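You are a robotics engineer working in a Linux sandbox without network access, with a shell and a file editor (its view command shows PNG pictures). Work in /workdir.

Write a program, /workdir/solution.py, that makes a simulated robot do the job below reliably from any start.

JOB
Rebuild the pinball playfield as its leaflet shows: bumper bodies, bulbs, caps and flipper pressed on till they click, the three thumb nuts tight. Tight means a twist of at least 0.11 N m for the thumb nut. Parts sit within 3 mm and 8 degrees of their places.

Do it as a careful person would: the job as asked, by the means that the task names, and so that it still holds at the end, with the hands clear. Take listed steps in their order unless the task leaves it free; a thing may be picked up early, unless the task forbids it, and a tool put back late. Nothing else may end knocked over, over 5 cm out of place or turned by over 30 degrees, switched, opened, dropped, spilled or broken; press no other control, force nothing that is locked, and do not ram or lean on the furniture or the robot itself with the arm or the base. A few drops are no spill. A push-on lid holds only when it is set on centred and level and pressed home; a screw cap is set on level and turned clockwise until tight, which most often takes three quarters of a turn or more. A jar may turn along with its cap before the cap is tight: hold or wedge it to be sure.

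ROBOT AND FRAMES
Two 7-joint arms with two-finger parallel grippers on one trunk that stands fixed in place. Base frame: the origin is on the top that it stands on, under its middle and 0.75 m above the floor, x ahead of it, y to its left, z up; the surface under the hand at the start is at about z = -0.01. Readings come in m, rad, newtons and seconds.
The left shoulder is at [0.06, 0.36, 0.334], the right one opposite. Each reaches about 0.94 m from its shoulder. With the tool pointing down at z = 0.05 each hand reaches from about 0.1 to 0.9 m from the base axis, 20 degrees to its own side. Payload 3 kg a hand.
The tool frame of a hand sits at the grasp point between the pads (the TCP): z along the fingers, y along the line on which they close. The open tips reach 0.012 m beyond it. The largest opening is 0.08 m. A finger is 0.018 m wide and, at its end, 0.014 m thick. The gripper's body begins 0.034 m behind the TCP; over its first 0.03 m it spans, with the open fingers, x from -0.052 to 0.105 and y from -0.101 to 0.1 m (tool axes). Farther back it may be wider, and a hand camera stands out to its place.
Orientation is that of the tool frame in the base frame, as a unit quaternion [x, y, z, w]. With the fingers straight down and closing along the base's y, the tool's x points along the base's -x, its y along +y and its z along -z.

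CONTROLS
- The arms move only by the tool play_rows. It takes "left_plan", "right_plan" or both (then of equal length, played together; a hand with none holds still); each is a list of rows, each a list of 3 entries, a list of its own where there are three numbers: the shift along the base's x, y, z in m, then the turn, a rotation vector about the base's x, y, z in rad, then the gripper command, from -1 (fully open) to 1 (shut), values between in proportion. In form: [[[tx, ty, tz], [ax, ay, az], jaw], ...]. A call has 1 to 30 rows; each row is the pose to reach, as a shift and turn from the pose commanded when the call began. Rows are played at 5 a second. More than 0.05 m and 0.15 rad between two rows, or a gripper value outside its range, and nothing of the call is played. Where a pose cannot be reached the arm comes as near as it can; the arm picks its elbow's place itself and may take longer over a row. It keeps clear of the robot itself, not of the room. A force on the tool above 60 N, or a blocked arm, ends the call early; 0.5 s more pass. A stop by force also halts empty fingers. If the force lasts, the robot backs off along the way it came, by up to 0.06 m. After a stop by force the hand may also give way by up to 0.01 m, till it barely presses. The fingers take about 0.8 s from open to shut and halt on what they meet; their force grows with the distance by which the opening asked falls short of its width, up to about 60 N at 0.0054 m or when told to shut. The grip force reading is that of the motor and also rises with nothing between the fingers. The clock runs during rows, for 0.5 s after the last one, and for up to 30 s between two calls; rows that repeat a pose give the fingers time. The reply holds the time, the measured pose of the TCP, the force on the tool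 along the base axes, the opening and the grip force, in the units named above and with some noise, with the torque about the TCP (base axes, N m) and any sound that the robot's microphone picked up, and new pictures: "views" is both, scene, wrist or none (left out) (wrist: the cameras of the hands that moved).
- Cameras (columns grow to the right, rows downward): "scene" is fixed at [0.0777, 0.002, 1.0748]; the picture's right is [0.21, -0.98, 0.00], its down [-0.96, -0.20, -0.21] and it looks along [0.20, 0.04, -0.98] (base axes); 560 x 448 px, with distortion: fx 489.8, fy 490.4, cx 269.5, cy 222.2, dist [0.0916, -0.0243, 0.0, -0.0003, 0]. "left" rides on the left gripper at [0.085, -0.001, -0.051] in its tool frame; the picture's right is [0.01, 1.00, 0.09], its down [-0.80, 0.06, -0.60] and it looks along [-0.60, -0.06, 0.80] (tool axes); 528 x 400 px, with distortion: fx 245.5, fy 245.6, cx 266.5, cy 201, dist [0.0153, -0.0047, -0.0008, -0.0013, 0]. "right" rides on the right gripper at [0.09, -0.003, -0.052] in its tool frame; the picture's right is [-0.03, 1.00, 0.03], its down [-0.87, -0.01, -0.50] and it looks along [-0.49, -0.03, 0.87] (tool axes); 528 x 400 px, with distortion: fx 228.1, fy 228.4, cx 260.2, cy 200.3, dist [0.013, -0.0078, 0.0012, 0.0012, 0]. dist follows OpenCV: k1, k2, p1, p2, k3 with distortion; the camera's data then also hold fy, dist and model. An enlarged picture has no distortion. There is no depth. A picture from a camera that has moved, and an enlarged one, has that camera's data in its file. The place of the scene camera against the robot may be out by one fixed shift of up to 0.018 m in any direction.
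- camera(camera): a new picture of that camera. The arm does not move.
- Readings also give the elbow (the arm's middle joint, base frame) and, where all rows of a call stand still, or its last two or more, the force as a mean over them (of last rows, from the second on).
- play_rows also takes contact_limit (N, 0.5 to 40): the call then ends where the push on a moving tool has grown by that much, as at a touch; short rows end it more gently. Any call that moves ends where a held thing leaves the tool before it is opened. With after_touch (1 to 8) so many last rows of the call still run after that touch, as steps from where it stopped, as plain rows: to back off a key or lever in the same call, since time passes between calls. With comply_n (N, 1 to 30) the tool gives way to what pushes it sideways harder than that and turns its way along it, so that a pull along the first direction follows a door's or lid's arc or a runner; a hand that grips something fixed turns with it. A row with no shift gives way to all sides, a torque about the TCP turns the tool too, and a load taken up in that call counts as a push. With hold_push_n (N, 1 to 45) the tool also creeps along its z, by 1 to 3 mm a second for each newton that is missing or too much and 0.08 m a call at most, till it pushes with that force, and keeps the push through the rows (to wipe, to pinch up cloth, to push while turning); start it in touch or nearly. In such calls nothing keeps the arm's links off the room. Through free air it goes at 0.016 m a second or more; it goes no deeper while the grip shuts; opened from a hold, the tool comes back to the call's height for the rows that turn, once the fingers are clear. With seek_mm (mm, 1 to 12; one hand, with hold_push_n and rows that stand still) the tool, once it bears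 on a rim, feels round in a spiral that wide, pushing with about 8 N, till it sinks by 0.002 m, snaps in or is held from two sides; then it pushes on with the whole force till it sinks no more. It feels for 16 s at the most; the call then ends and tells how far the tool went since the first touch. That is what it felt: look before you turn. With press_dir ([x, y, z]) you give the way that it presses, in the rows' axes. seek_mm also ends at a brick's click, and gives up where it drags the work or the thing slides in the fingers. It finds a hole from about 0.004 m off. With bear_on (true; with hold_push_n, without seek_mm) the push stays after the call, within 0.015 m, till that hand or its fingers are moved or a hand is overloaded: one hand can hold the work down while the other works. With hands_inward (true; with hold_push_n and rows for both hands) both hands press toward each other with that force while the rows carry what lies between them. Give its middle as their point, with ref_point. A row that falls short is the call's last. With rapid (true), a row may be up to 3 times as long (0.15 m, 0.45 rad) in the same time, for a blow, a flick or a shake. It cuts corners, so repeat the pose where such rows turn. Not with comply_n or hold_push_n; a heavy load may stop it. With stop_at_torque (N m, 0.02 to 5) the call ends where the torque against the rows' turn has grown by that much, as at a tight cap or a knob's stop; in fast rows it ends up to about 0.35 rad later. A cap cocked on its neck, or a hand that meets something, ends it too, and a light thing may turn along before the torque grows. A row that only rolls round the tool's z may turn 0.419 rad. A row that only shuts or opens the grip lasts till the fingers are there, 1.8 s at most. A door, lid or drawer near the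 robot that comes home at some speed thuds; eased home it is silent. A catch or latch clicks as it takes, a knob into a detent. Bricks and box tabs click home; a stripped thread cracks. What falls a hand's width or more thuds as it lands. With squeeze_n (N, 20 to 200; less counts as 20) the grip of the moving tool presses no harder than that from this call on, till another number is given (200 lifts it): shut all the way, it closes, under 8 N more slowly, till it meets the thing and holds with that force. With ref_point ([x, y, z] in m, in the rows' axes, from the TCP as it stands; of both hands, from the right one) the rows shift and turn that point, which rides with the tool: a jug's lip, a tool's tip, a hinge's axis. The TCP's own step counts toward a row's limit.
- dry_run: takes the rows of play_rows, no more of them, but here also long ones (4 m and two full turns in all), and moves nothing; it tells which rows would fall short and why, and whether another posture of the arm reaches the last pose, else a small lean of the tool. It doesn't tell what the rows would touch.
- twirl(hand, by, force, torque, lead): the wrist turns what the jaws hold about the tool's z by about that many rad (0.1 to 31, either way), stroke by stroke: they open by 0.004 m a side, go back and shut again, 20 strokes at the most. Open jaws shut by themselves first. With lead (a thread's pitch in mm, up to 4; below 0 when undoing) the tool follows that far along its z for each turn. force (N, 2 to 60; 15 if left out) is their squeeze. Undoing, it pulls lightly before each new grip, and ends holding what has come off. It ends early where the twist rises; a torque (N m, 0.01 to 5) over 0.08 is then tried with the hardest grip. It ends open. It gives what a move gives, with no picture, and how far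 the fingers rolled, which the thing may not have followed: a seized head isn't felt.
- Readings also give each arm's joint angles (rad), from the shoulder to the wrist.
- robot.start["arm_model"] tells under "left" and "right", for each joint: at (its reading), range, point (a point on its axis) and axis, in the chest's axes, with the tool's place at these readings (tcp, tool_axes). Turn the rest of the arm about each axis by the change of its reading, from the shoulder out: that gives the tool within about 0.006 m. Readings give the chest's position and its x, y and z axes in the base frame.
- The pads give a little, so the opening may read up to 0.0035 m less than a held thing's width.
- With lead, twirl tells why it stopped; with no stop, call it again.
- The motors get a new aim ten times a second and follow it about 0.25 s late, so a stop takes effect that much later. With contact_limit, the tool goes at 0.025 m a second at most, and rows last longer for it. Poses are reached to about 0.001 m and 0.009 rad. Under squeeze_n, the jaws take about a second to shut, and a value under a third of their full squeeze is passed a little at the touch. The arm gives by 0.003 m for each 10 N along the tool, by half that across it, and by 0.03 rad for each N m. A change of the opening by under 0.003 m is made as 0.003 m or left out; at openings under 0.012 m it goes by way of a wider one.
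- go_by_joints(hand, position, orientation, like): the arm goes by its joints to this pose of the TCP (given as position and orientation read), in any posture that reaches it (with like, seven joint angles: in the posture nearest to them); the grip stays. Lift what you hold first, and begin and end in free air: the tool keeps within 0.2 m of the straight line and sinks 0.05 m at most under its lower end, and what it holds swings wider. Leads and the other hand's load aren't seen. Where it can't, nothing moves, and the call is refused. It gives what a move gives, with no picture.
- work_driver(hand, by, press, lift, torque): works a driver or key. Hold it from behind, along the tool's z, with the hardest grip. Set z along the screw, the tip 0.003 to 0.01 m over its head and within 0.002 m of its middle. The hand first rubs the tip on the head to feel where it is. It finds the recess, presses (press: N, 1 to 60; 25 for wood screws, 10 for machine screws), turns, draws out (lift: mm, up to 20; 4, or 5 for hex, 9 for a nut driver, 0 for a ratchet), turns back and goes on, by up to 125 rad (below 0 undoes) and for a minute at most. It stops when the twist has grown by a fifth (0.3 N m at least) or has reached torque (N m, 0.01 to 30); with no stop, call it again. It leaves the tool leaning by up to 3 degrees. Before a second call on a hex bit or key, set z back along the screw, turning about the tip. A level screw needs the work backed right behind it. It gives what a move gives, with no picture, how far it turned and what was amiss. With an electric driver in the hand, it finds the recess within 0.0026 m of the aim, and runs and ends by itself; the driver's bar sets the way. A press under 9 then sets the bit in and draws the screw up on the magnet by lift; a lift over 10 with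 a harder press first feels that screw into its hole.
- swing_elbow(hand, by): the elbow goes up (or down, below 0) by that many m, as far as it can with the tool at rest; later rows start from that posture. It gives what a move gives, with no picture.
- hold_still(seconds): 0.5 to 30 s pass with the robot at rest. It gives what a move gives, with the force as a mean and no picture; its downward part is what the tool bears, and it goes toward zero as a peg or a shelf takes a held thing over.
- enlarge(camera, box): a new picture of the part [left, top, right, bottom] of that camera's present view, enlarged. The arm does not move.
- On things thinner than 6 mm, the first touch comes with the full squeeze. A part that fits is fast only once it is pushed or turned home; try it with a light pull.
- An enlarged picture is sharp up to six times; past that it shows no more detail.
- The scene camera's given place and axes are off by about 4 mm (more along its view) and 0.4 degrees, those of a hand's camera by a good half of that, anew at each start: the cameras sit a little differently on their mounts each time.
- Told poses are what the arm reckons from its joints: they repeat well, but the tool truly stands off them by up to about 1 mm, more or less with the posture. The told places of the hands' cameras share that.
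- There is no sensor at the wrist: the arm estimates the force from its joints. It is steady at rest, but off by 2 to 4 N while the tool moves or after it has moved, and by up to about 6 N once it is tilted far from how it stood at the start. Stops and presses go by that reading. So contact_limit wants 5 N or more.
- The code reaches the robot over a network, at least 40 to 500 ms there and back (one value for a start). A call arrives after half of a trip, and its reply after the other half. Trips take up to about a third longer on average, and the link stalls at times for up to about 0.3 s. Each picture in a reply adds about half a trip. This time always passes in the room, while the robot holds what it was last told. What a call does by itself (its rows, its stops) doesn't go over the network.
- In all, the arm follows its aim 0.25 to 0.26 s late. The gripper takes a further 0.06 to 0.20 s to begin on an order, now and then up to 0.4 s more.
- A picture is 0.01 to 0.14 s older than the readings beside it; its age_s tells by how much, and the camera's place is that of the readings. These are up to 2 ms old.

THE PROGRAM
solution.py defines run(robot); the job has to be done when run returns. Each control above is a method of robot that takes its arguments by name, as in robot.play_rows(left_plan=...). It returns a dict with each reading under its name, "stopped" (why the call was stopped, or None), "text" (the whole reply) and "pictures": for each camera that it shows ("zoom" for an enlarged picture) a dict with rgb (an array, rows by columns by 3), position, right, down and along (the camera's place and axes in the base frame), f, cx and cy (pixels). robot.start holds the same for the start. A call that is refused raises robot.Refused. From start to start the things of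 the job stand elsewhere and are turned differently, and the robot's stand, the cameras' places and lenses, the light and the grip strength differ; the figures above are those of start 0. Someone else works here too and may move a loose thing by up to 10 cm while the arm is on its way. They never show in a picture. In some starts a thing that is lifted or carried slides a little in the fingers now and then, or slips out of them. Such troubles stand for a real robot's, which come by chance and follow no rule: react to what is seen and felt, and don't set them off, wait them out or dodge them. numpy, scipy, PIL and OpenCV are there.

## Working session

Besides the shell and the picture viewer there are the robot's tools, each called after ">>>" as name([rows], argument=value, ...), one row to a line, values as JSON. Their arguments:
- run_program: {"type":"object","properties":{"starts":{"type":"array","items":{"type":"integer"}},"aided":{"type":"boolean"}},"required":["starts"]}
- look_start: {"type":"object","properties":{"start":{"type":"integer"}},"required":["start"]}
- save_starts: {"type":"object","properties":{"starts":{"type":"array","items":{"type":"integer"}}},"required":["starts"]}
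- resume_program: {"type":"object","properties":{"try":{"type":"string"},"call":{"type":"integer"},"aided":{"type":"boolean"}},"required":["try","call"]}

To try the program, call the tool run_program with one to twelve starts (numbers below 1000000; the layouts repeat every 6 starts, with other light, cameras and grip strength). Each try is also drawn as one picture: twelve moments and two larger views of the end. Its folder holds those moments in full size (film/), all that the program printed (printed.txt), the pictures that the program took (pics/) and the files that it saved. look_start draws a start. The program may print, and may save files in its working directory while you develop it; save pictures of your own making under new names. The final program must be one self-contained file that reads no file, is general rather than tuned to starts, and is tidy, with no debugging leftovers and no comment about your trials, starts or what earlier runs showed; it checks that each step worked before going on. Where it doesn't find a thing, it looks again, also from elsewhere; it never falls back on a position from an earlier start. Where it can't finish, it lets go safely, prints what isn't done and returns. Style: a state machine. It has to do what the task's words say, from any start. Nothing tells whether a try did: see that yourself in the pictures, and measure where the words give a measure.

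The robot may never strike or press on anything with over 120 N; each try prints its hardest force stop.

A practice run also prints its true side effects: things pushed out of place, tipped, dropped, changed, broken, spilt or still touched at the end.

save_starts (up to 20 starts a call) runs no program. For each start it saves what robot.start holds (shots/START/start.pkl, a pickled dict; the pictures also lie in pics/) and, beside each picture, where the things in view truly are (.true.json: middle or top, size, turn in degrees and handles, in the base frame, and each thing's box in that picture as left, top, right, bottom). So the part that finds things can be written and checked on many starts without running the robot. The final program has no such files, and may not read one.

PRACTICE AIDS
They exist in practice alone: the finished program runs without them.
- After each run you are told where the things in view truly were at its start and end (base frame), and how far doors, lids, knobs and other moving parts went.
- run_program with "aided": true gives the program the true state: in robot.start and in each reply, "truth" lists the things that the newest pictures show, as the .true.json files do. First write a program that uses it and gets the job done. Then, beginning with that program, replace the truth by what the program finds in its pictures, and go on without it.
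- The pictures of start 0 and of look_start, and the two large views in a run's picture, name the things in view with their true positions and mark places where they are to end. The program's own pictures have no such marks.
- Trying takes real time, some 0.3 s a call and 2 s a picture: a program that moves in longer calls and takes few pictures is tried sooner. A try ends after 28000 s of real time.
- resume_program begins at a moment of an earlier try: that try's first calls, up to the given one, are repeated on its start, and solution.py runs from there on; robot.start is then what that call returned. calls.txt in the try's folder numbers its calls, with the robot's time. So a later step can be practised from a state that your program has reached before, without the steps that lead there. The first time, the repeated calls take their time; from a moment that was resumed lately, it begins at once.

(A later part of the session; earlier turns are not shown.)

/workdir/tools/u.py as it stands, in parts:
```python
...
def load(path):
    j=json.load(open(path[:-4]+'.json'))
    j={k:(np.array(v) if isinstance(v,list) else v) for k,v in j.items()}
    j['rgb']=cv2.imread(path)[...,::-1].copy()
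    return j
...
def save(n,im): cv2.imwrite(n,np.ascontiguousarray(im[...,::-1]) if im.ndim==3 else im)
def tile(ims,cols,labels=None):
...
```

View /tmp/a.png

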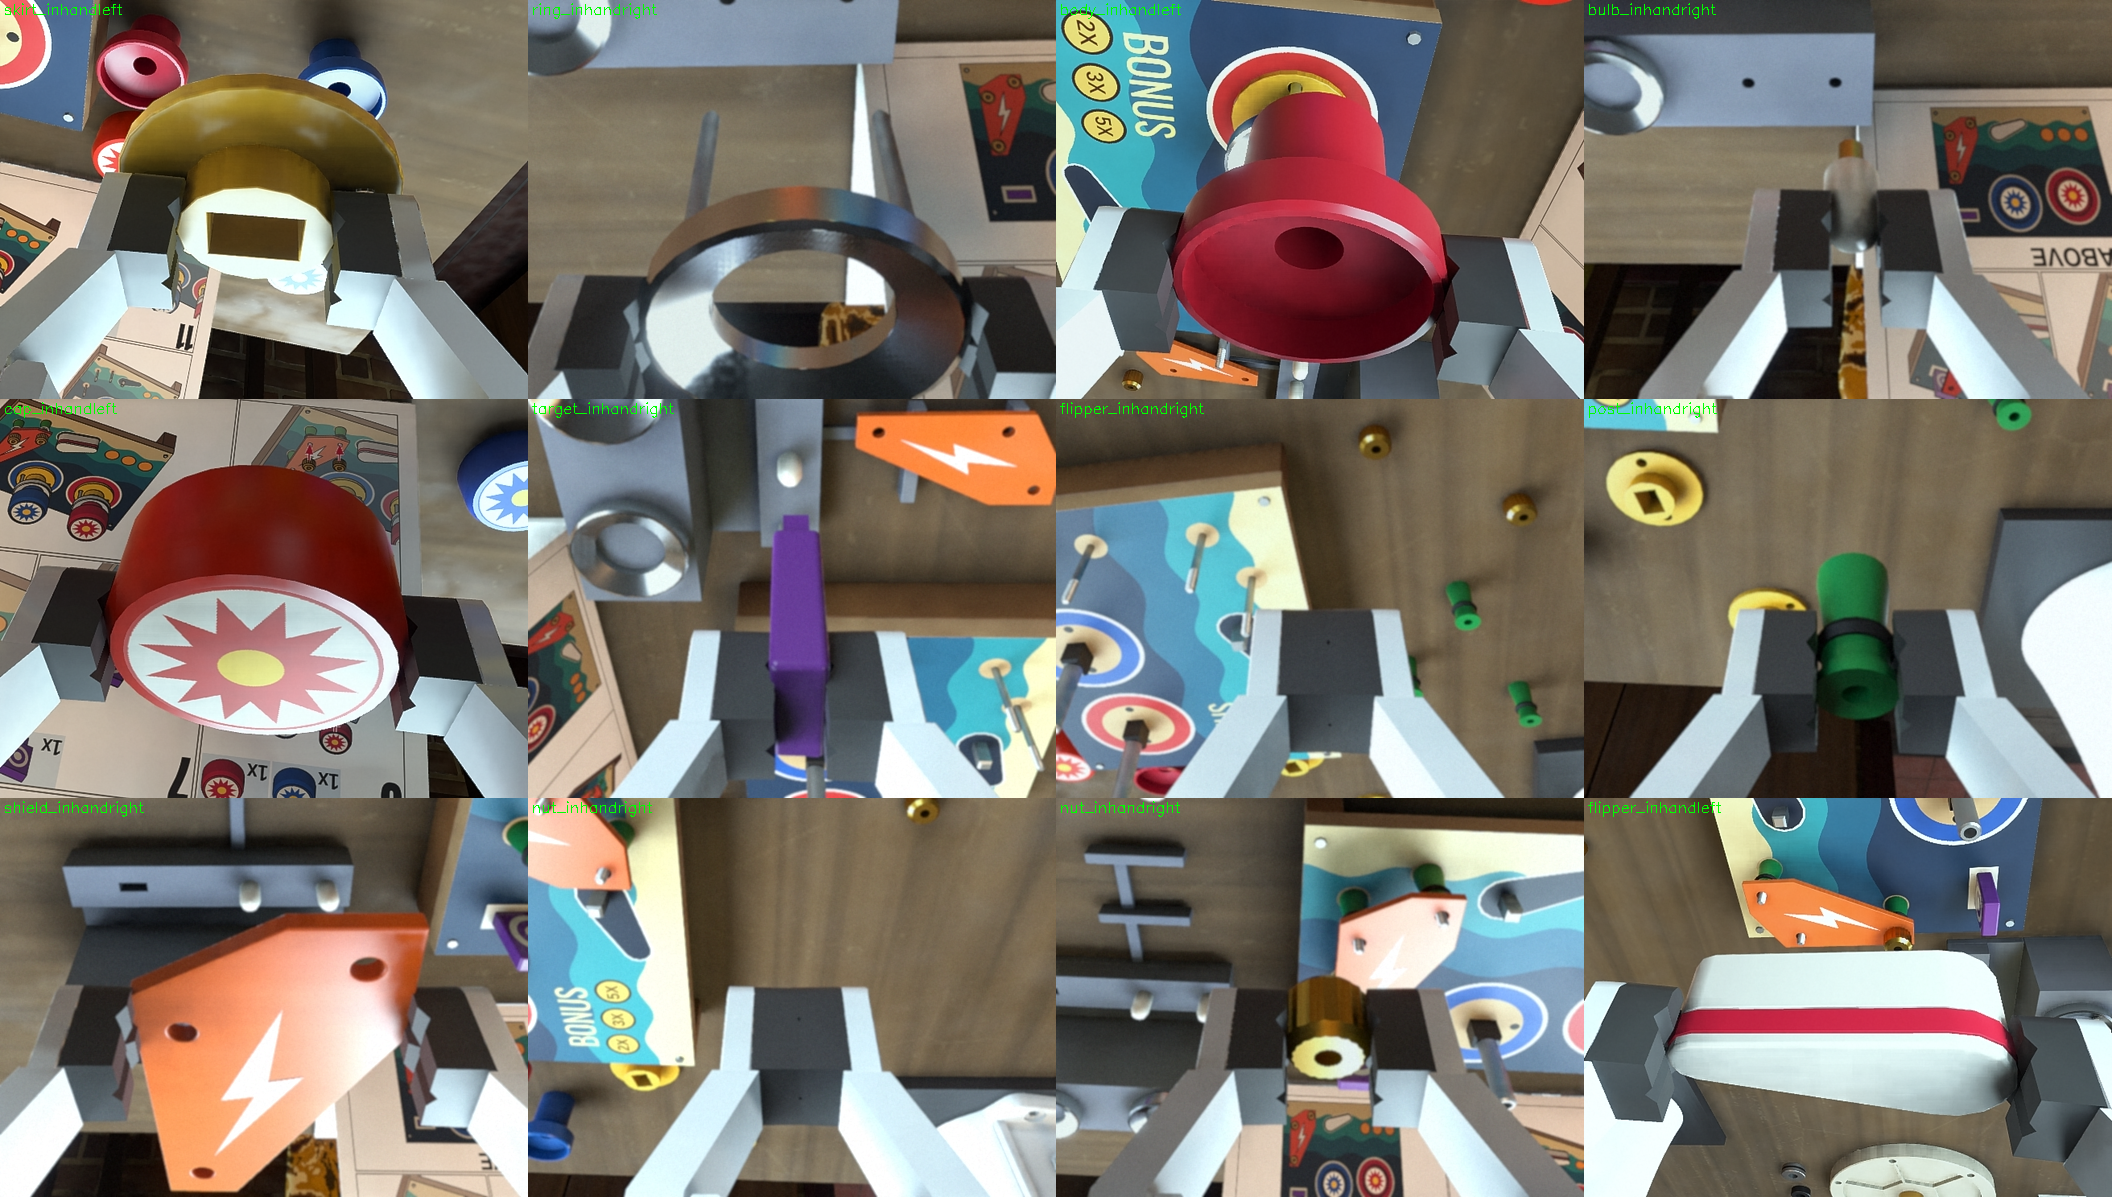

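```bash
cd /workdir; python3 - <<'E'
import sys,pickle; sys.path.insert(0,'tools')
from u import *
L=[p for p in pickle.load(open(f'runs/004_start0/log.pkl','rb')) if not p['tag'].startswith('board')]
save('/tmp/a.png',tile([cv2.resize(p['rgb'],None,fx=.75,fy=.75,interpolation=cv2.INTER_AREA) for p in L],6,[p['tag'] for p in L]))
L=[p for r in ['005_start0','006_start0','008_start0'] for p in pickle.load(open(f'runs/{r}/log.pkl','rb')) if p['tag'].endswith(('_side','_under')) and not (r=='006_start0' and p['tag'][:3] in('nut','fli'))]
save('/tmp/b.png',tile([cv2.resize(p['rgb'],None,fx=.8,fy=.8,interpolation=cv2.INTER_AREA) for p in L],5,[p['tag'] for p in L]))
E
```

```text
(no output)
```

View /tmp/a.png

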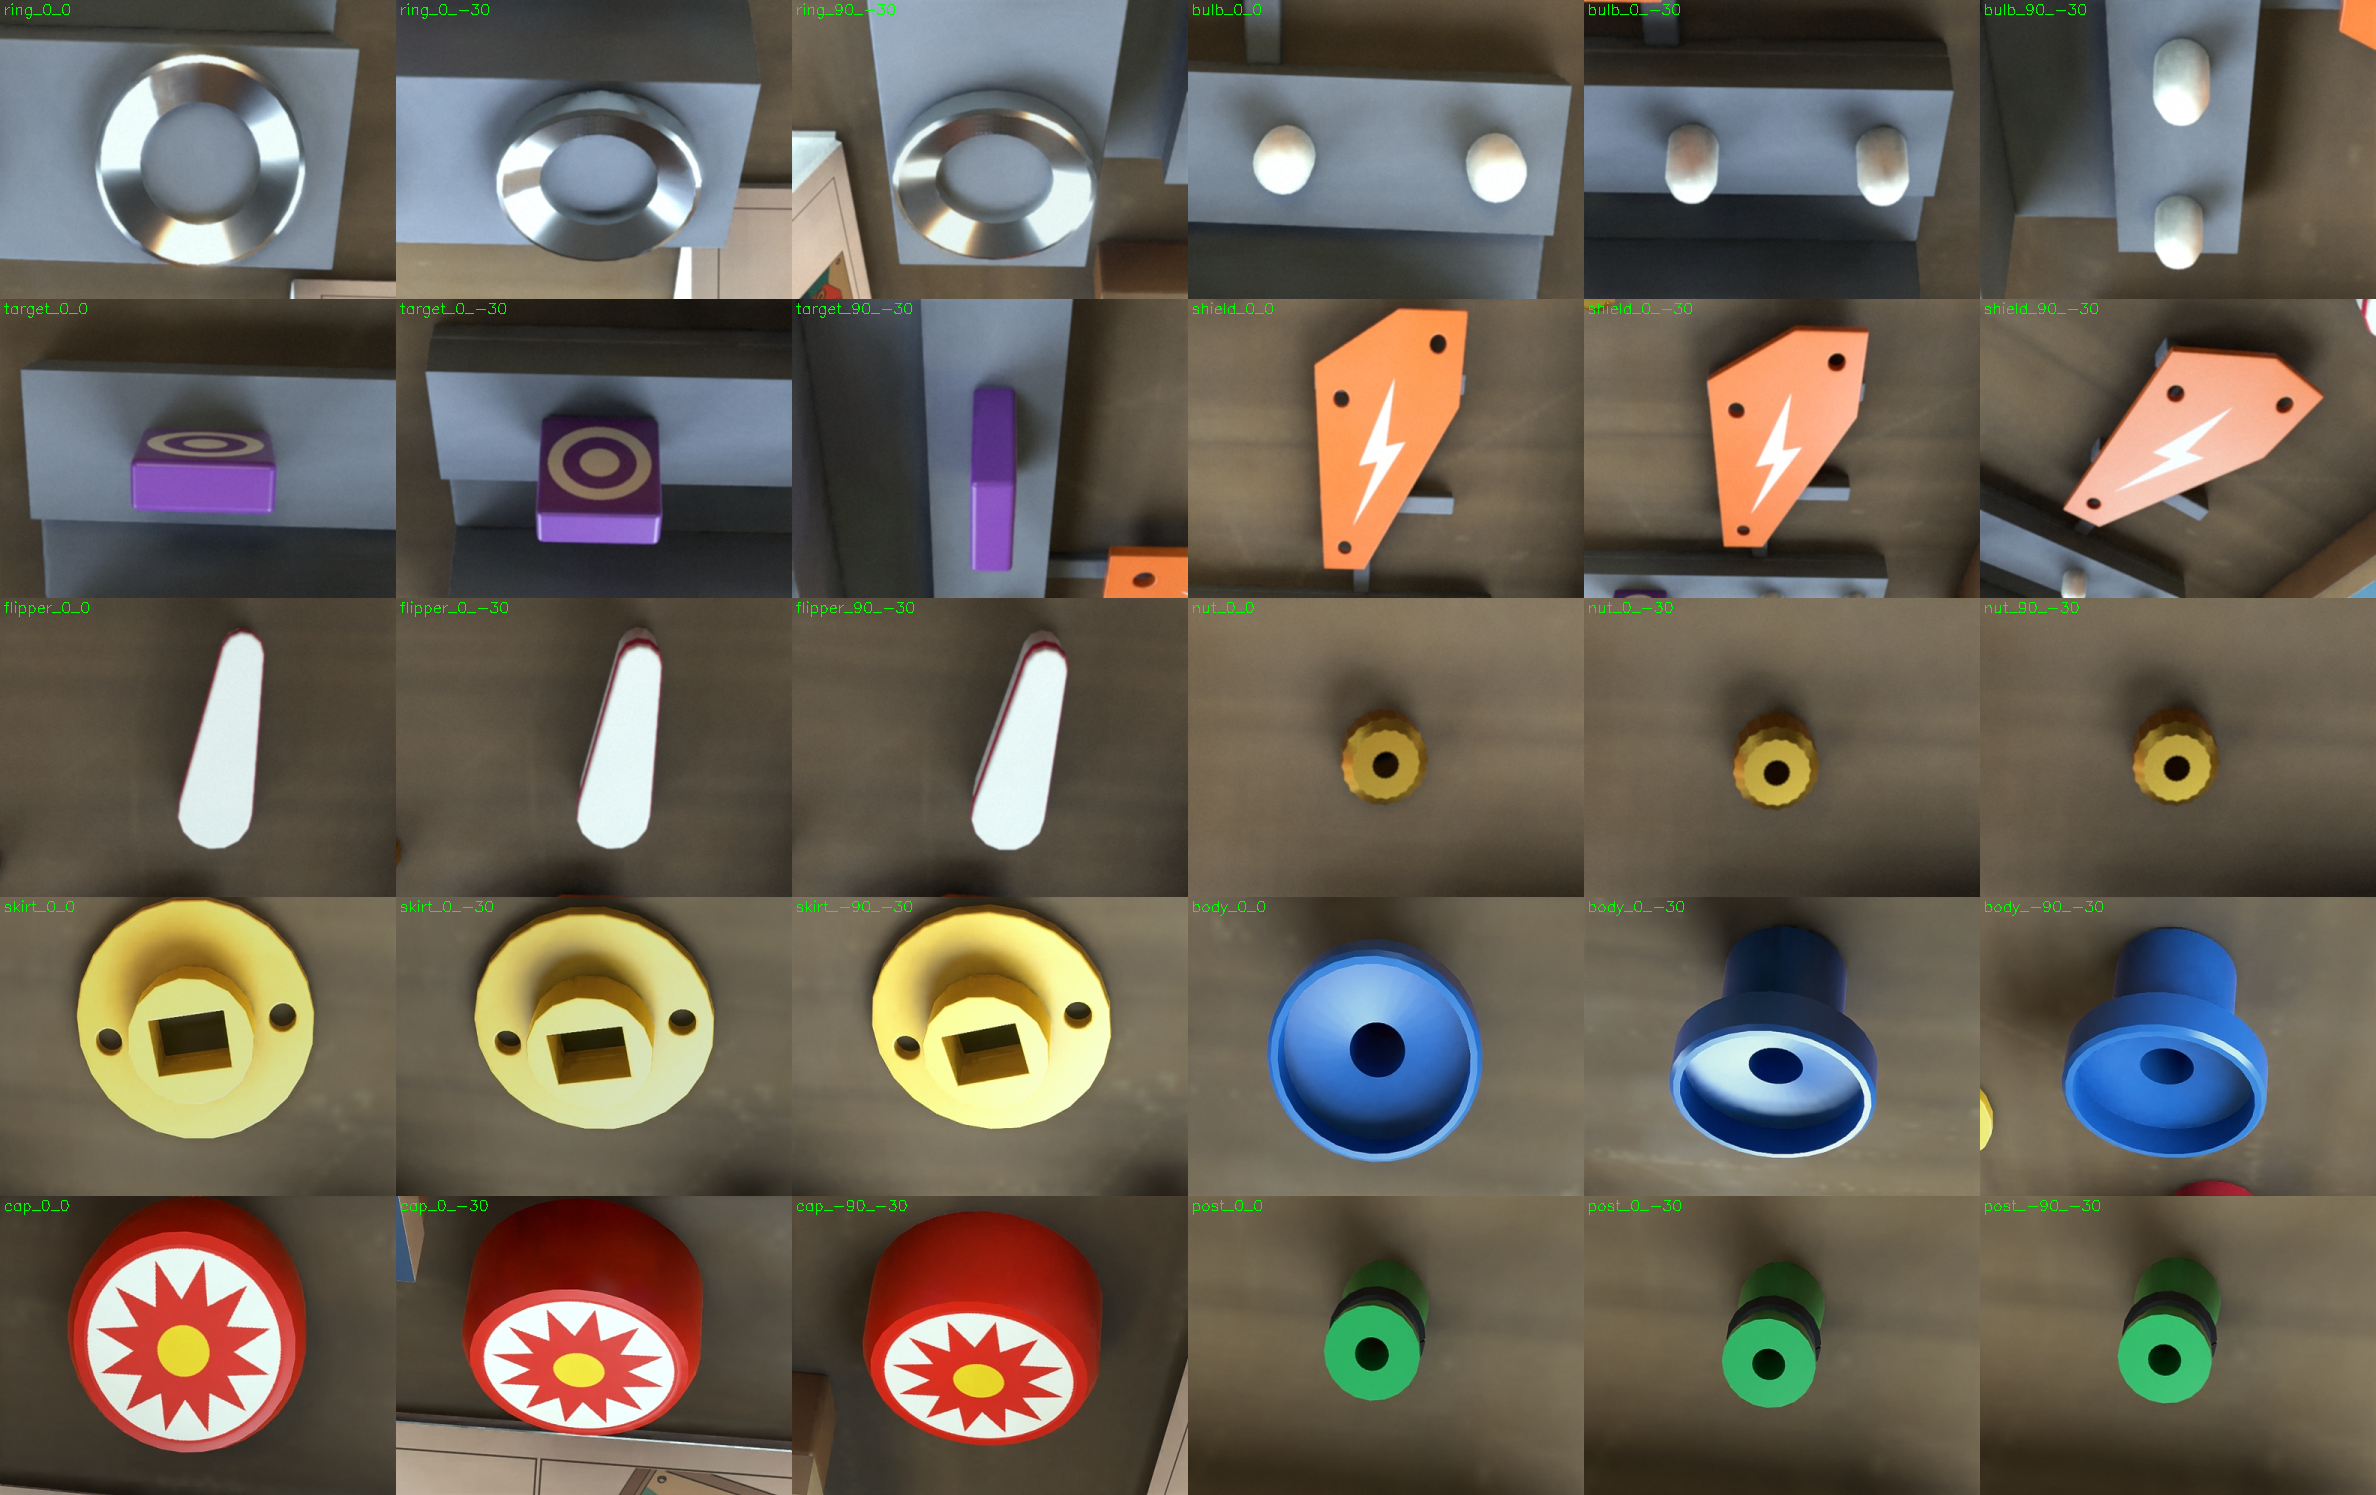

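View /tmp/b.png

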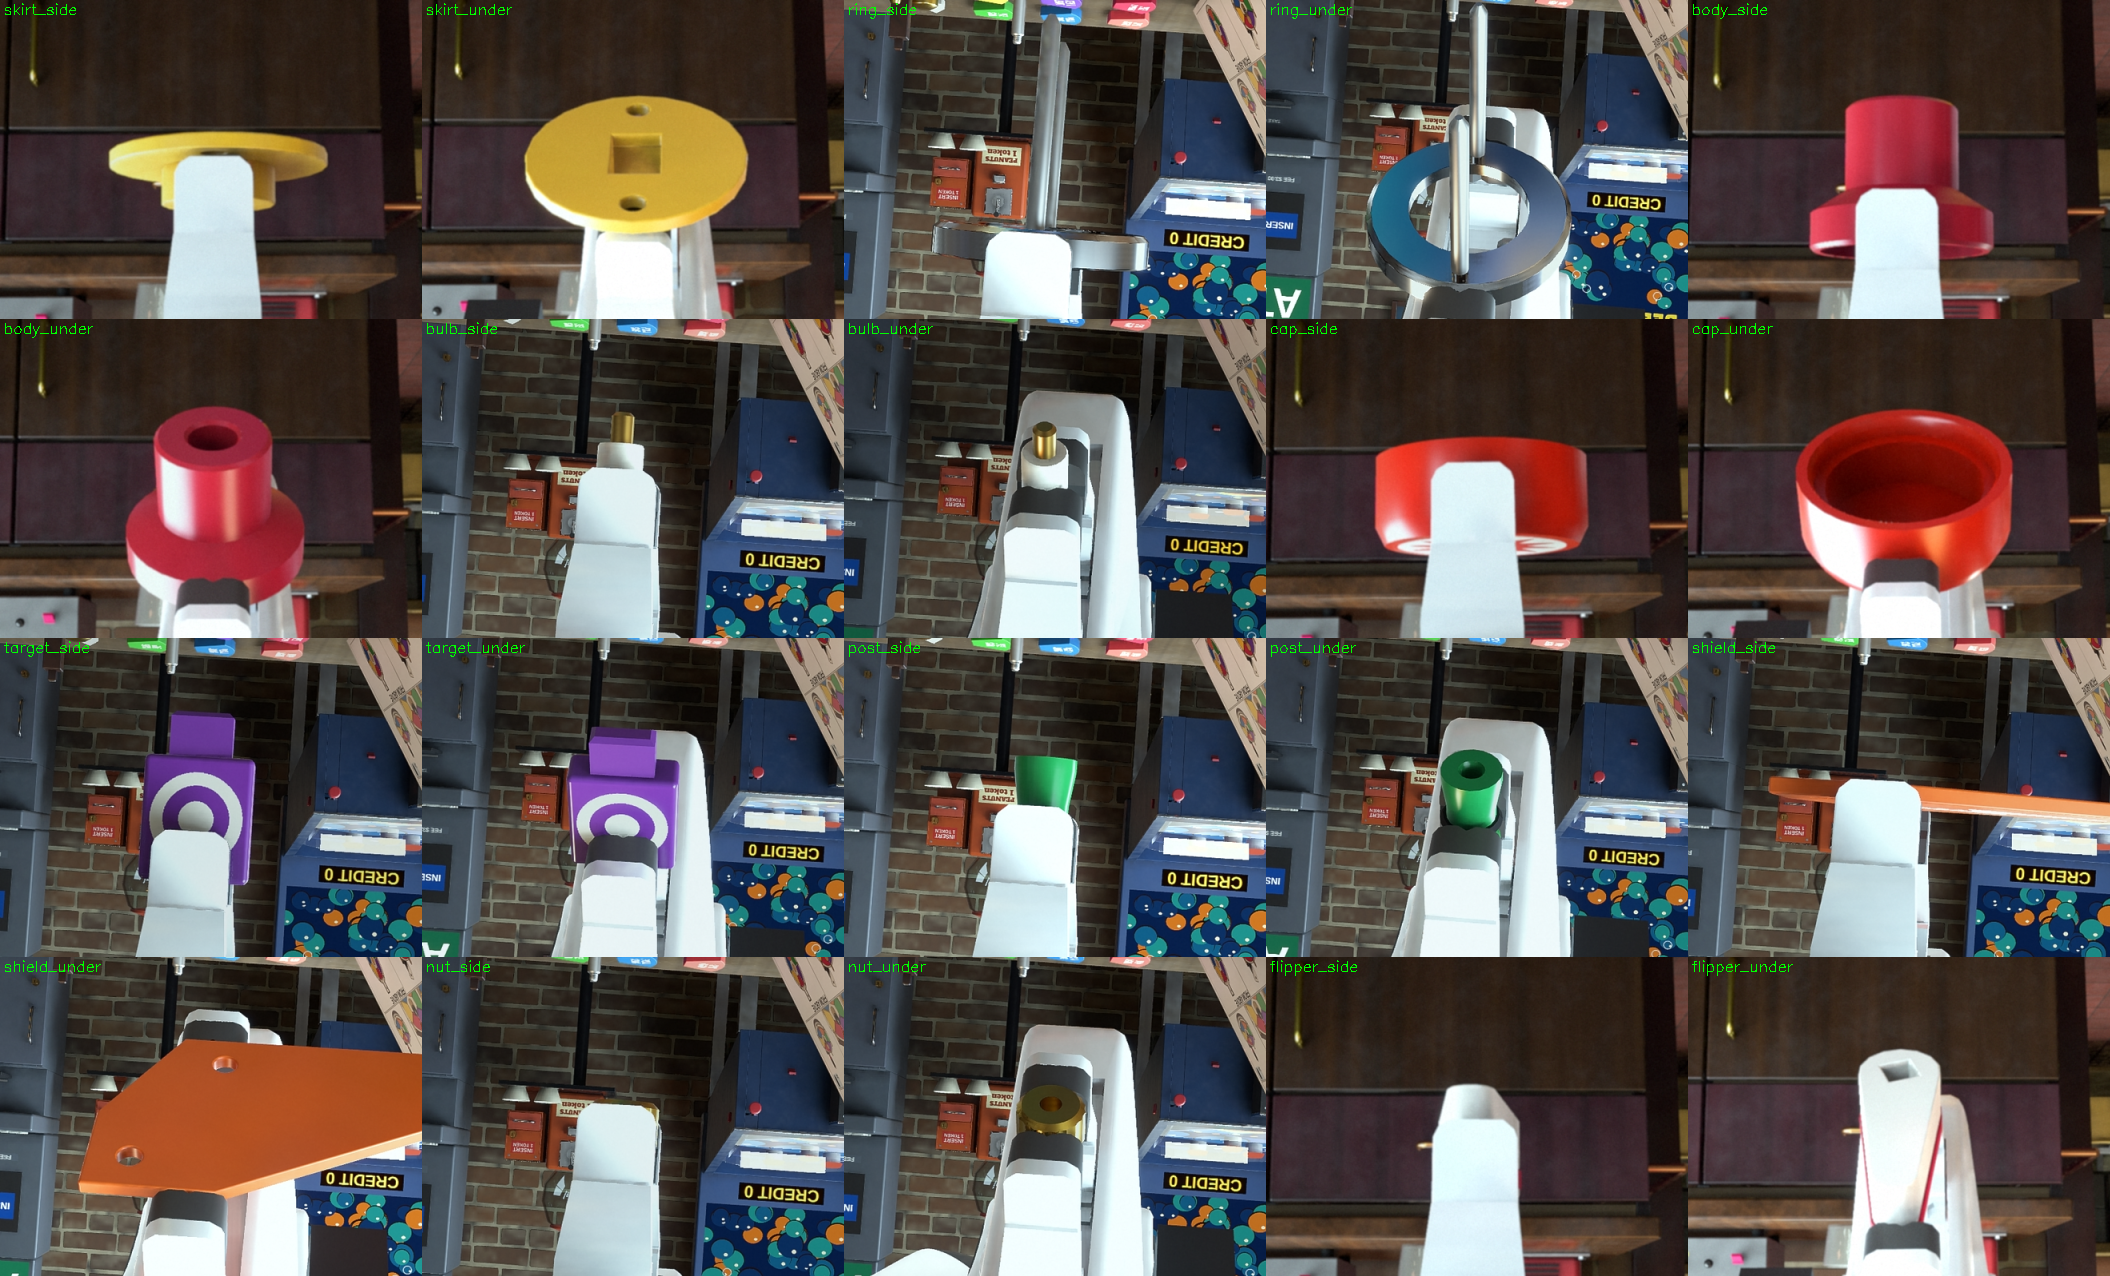

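```bash
cd /workdir; python3 - <<'E'
import sys,pickle,json; sys.path.insert(0,'tools')
from u import *
j=json.load(open('shots/0/pics/000_scene.true.json'))
print(type(j), (list(j.keys()) if isinstance(j,dict) else j[0]))
for i in range(12):
    T={}
    for c in ('scene','left','right'):
        j=json.load(open(f'shots/{i}/pics/000_{c}.true.json'))
        for t in (j if isinstance(j,list) else j['things']): T[t['name']+str(t.get('centre'))]=t
    if i==0: print([t['name'] for t in T.values()])
    for t in T.values():
        if any(k in t['name'] for k in ('leaf','target','shield','plastic','tray','stand')): print(i,{k:v for k,v in t.items() if k!='box'})
L=pickle.load(open(f'runs/007_start2/log.pkl','rb'))+[p for p in pickle.load(open(f'runs/004_start0/log.pkl','rb')) if p['tag'].endswith('full')]
save('/tmp/a.png',tile([p['rgb'] for p in L],4,[p['tag'] for p in L]))
E
```

```text
<class 'dict'> ['time_s', 'things']
['bumper skirt', 'bumper ring', 'bumper skirt', 'bumper ring', 'green post', 'green post', 'green post', 'slingshot shield', 'purple target', 'red bumper body', 'white bulb', 'red bumper cap', 'blue bumper body', 'white bulb', 'blue bumper cap', 'thumb nut']
0 {'name': 'slingshot shield', 'centre': [0.365, -0.18, 0.002], 'size': [0.054, 0.101, 0.004], 'yaw': -93.0, 'tilt': 0, 'foot_top_z': [0.0, 0.004]}
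0 {'name': 'purple target', 'centre': [0.444, -0.256, 0.017], 'size': [0.027, 0.01, 0.042], 'yaw': -93.0, 'tilt': 0, 'foot_top_z': [-0.003, 0.038]}
1 {'name': 'slingshot shield', 'centre': [0.313, -0.135, 0.002], 'size': [0.053, 0.099, 0.004], 'yaw': -102.0, 'tilt': 10, 'foot_top_z': [-0.006, 0.009]}
1 {'name': 'purple target', 'centre': [0.414, -0.257, 0.02], 'size': [0.026, 0.009, 0.041], 'yaw': -93.0, 'tilt': 0, 'foot_top_z': [0.0, 0.04]}
2 {'name': 'slingshot shield', 'centre': [0.37, -0.163, 0.011], 'size': [0.06, 0.111, 0.004], 'yaw': -76.0, 'tilt': 0, 'foot_top_z': [0.009, 0.013]}
2 {'name': 'purple target', 'centre': [0.474, -0.221, 0.028], 'size': [0.029, 0.01, 0.046], 'yaw': -79.0, 'tilt': 0, 'foot_top_z': [0.005, 0.051]}
3 {'name': 'slingshot shield', 'centre': [0.339, -0.216, 0.004], 'size': [0.056, 0.104, 0.004], 'yaw': -100.0, 'tilt': 0, 'foot_top_z': [0.002, 0.006]}
3 {'name': 'purple target', 'centre': [0.41, -0.302, 0.02], 'size': [0.027, 0.01, 0.043], 'yaw': -100.0, 'tilt': 0, 'foot_top_z': [-0.001, 0.041]}
4 {'name': 'slingshot shield', 'centre': [0.344, -0.17, 0.003], 'size': [0.057, 0.106, 0.004], 'yaw': -91.0, 'tilt': 0, 'foot_top_z': [0.001, 0.005]}
4 {'name': 'purple target', 'centre': [0.429, -0.246, 0.02], 'size': [0.028, 0.01, 0.043], 'yaw': -91.0, 'tilt': 0, 'foot_top_z': [-0.002, 0.041]}
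5 {'name': 'slingshot shield', 'centre': [0.302, -0.201, 0.002], 'size': [0.061, 0.114, 0.004], 'yaw': -89.0, 'tilt': 10, 'foot_top_z': [-0.01, 0.014]}
5 {'name': 'purple target', 'centre': [0.428, -0.293, 0.021], 'size': [0.03, 0.011, 0.047], 'yaw': -94.0, 'tilt': 0, 'foot_top_z': [-0.003, 0.044]}
6 {'name': 'slingshot shield', 'centre': [0.365, -0.18, 0.002], 'size': [0.054, 0.101, 0.004], 'yaw': -93.0, 'tilt': 0, 'foot_top_z': [0.0, 0.004]}
6 {'name': 'purple target', 'centre': [0.444, -0.256, 0.017], 'size': [0.027, 0.01, 0.042], 'yaw': -93.0, 'tilt': 0, 'foot_top_z': [-0.003, 0.038]}
7 {'name': 'slingshot shield', 'centre': [0.313, -0.135, 0.002], 'size': [0.053, 0.099, 0.004], 'yaw': -102.0, 'tilt': 10, 'foot_top_z': [-0.006, 0.009]}
7 {'name': 'purple target', 'centre': [0.414, -0.257, 0.02], 'size': [0.026, 0.009, 0.041], 'yaw': -93.0, 'tilt': 0, 'foot_top_z': [0.0, 0.04]}
8 {'name': 'slingshot shield', 'centre': [0.37, -0.163, 0.011], 'size': [0.06, 0.111, 0.004], 'yaw': -76.0, 'tilt': 0, 'foot_top_z': [0.009, 0.013]}
8 {'name': 'purple target', 'centre': [0.474, -0.221, 0.028], 'size': [0.029, 0.01, 0.046], 'yaw': -79.0, 'tilt': 0, 'foot_top_z': [0.005, 0.051]}
9 {'name': 'slingshot shield', 'centre': [0.339, -0.216, 0.004], 'size': [0.056, 0.104, 0.004], 'yaw': -100.0, 'tilt': 0, 'foot_top_z': [0.002, 0.006]}
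9 {'name': 'purple target', 'centre': [0.41, -0.302, 0.02], 'size': [0.027, 0.01, 0.043], 'yaw': -100.0, 'tilt': 0, 'foot_top_z': [-0.001, 0.041]}
10 {'name': 'slingshot shield', 'centre': [0.344, -0.17, 0.003], 'size': [0.057, 0.106, 0.004], 'yaw': -91.0, 'tilt': 0, 'foot_top_z': [0.001, 0.005]}
10 {'name': 'purple target', 'centre': [0.429, -0.246, 0.02], 'size': [0.028, 0.01, 0.043], 'yaw': -91.0, 'tilt': 0, 'foot_top_z': [-0.002, 0.041]}
11 {'name': 'slingshot shield', 'centre': [0.302, -0.201, 0.002], 'size': [0.061, 0.114, 0.004], 'yaw': -89.0, 'tilt': 10, 'foot_top_z': [-0.01, 0.014]}
11 {'name': 'purple target', 'centre': [0.428, -0.293, 0.021], 'size': [0.03, 0.011, 0.047], 'yaw': -94.0, 'tilt': 0, 'foot_top_z': [-0.003, 0.044]}
```

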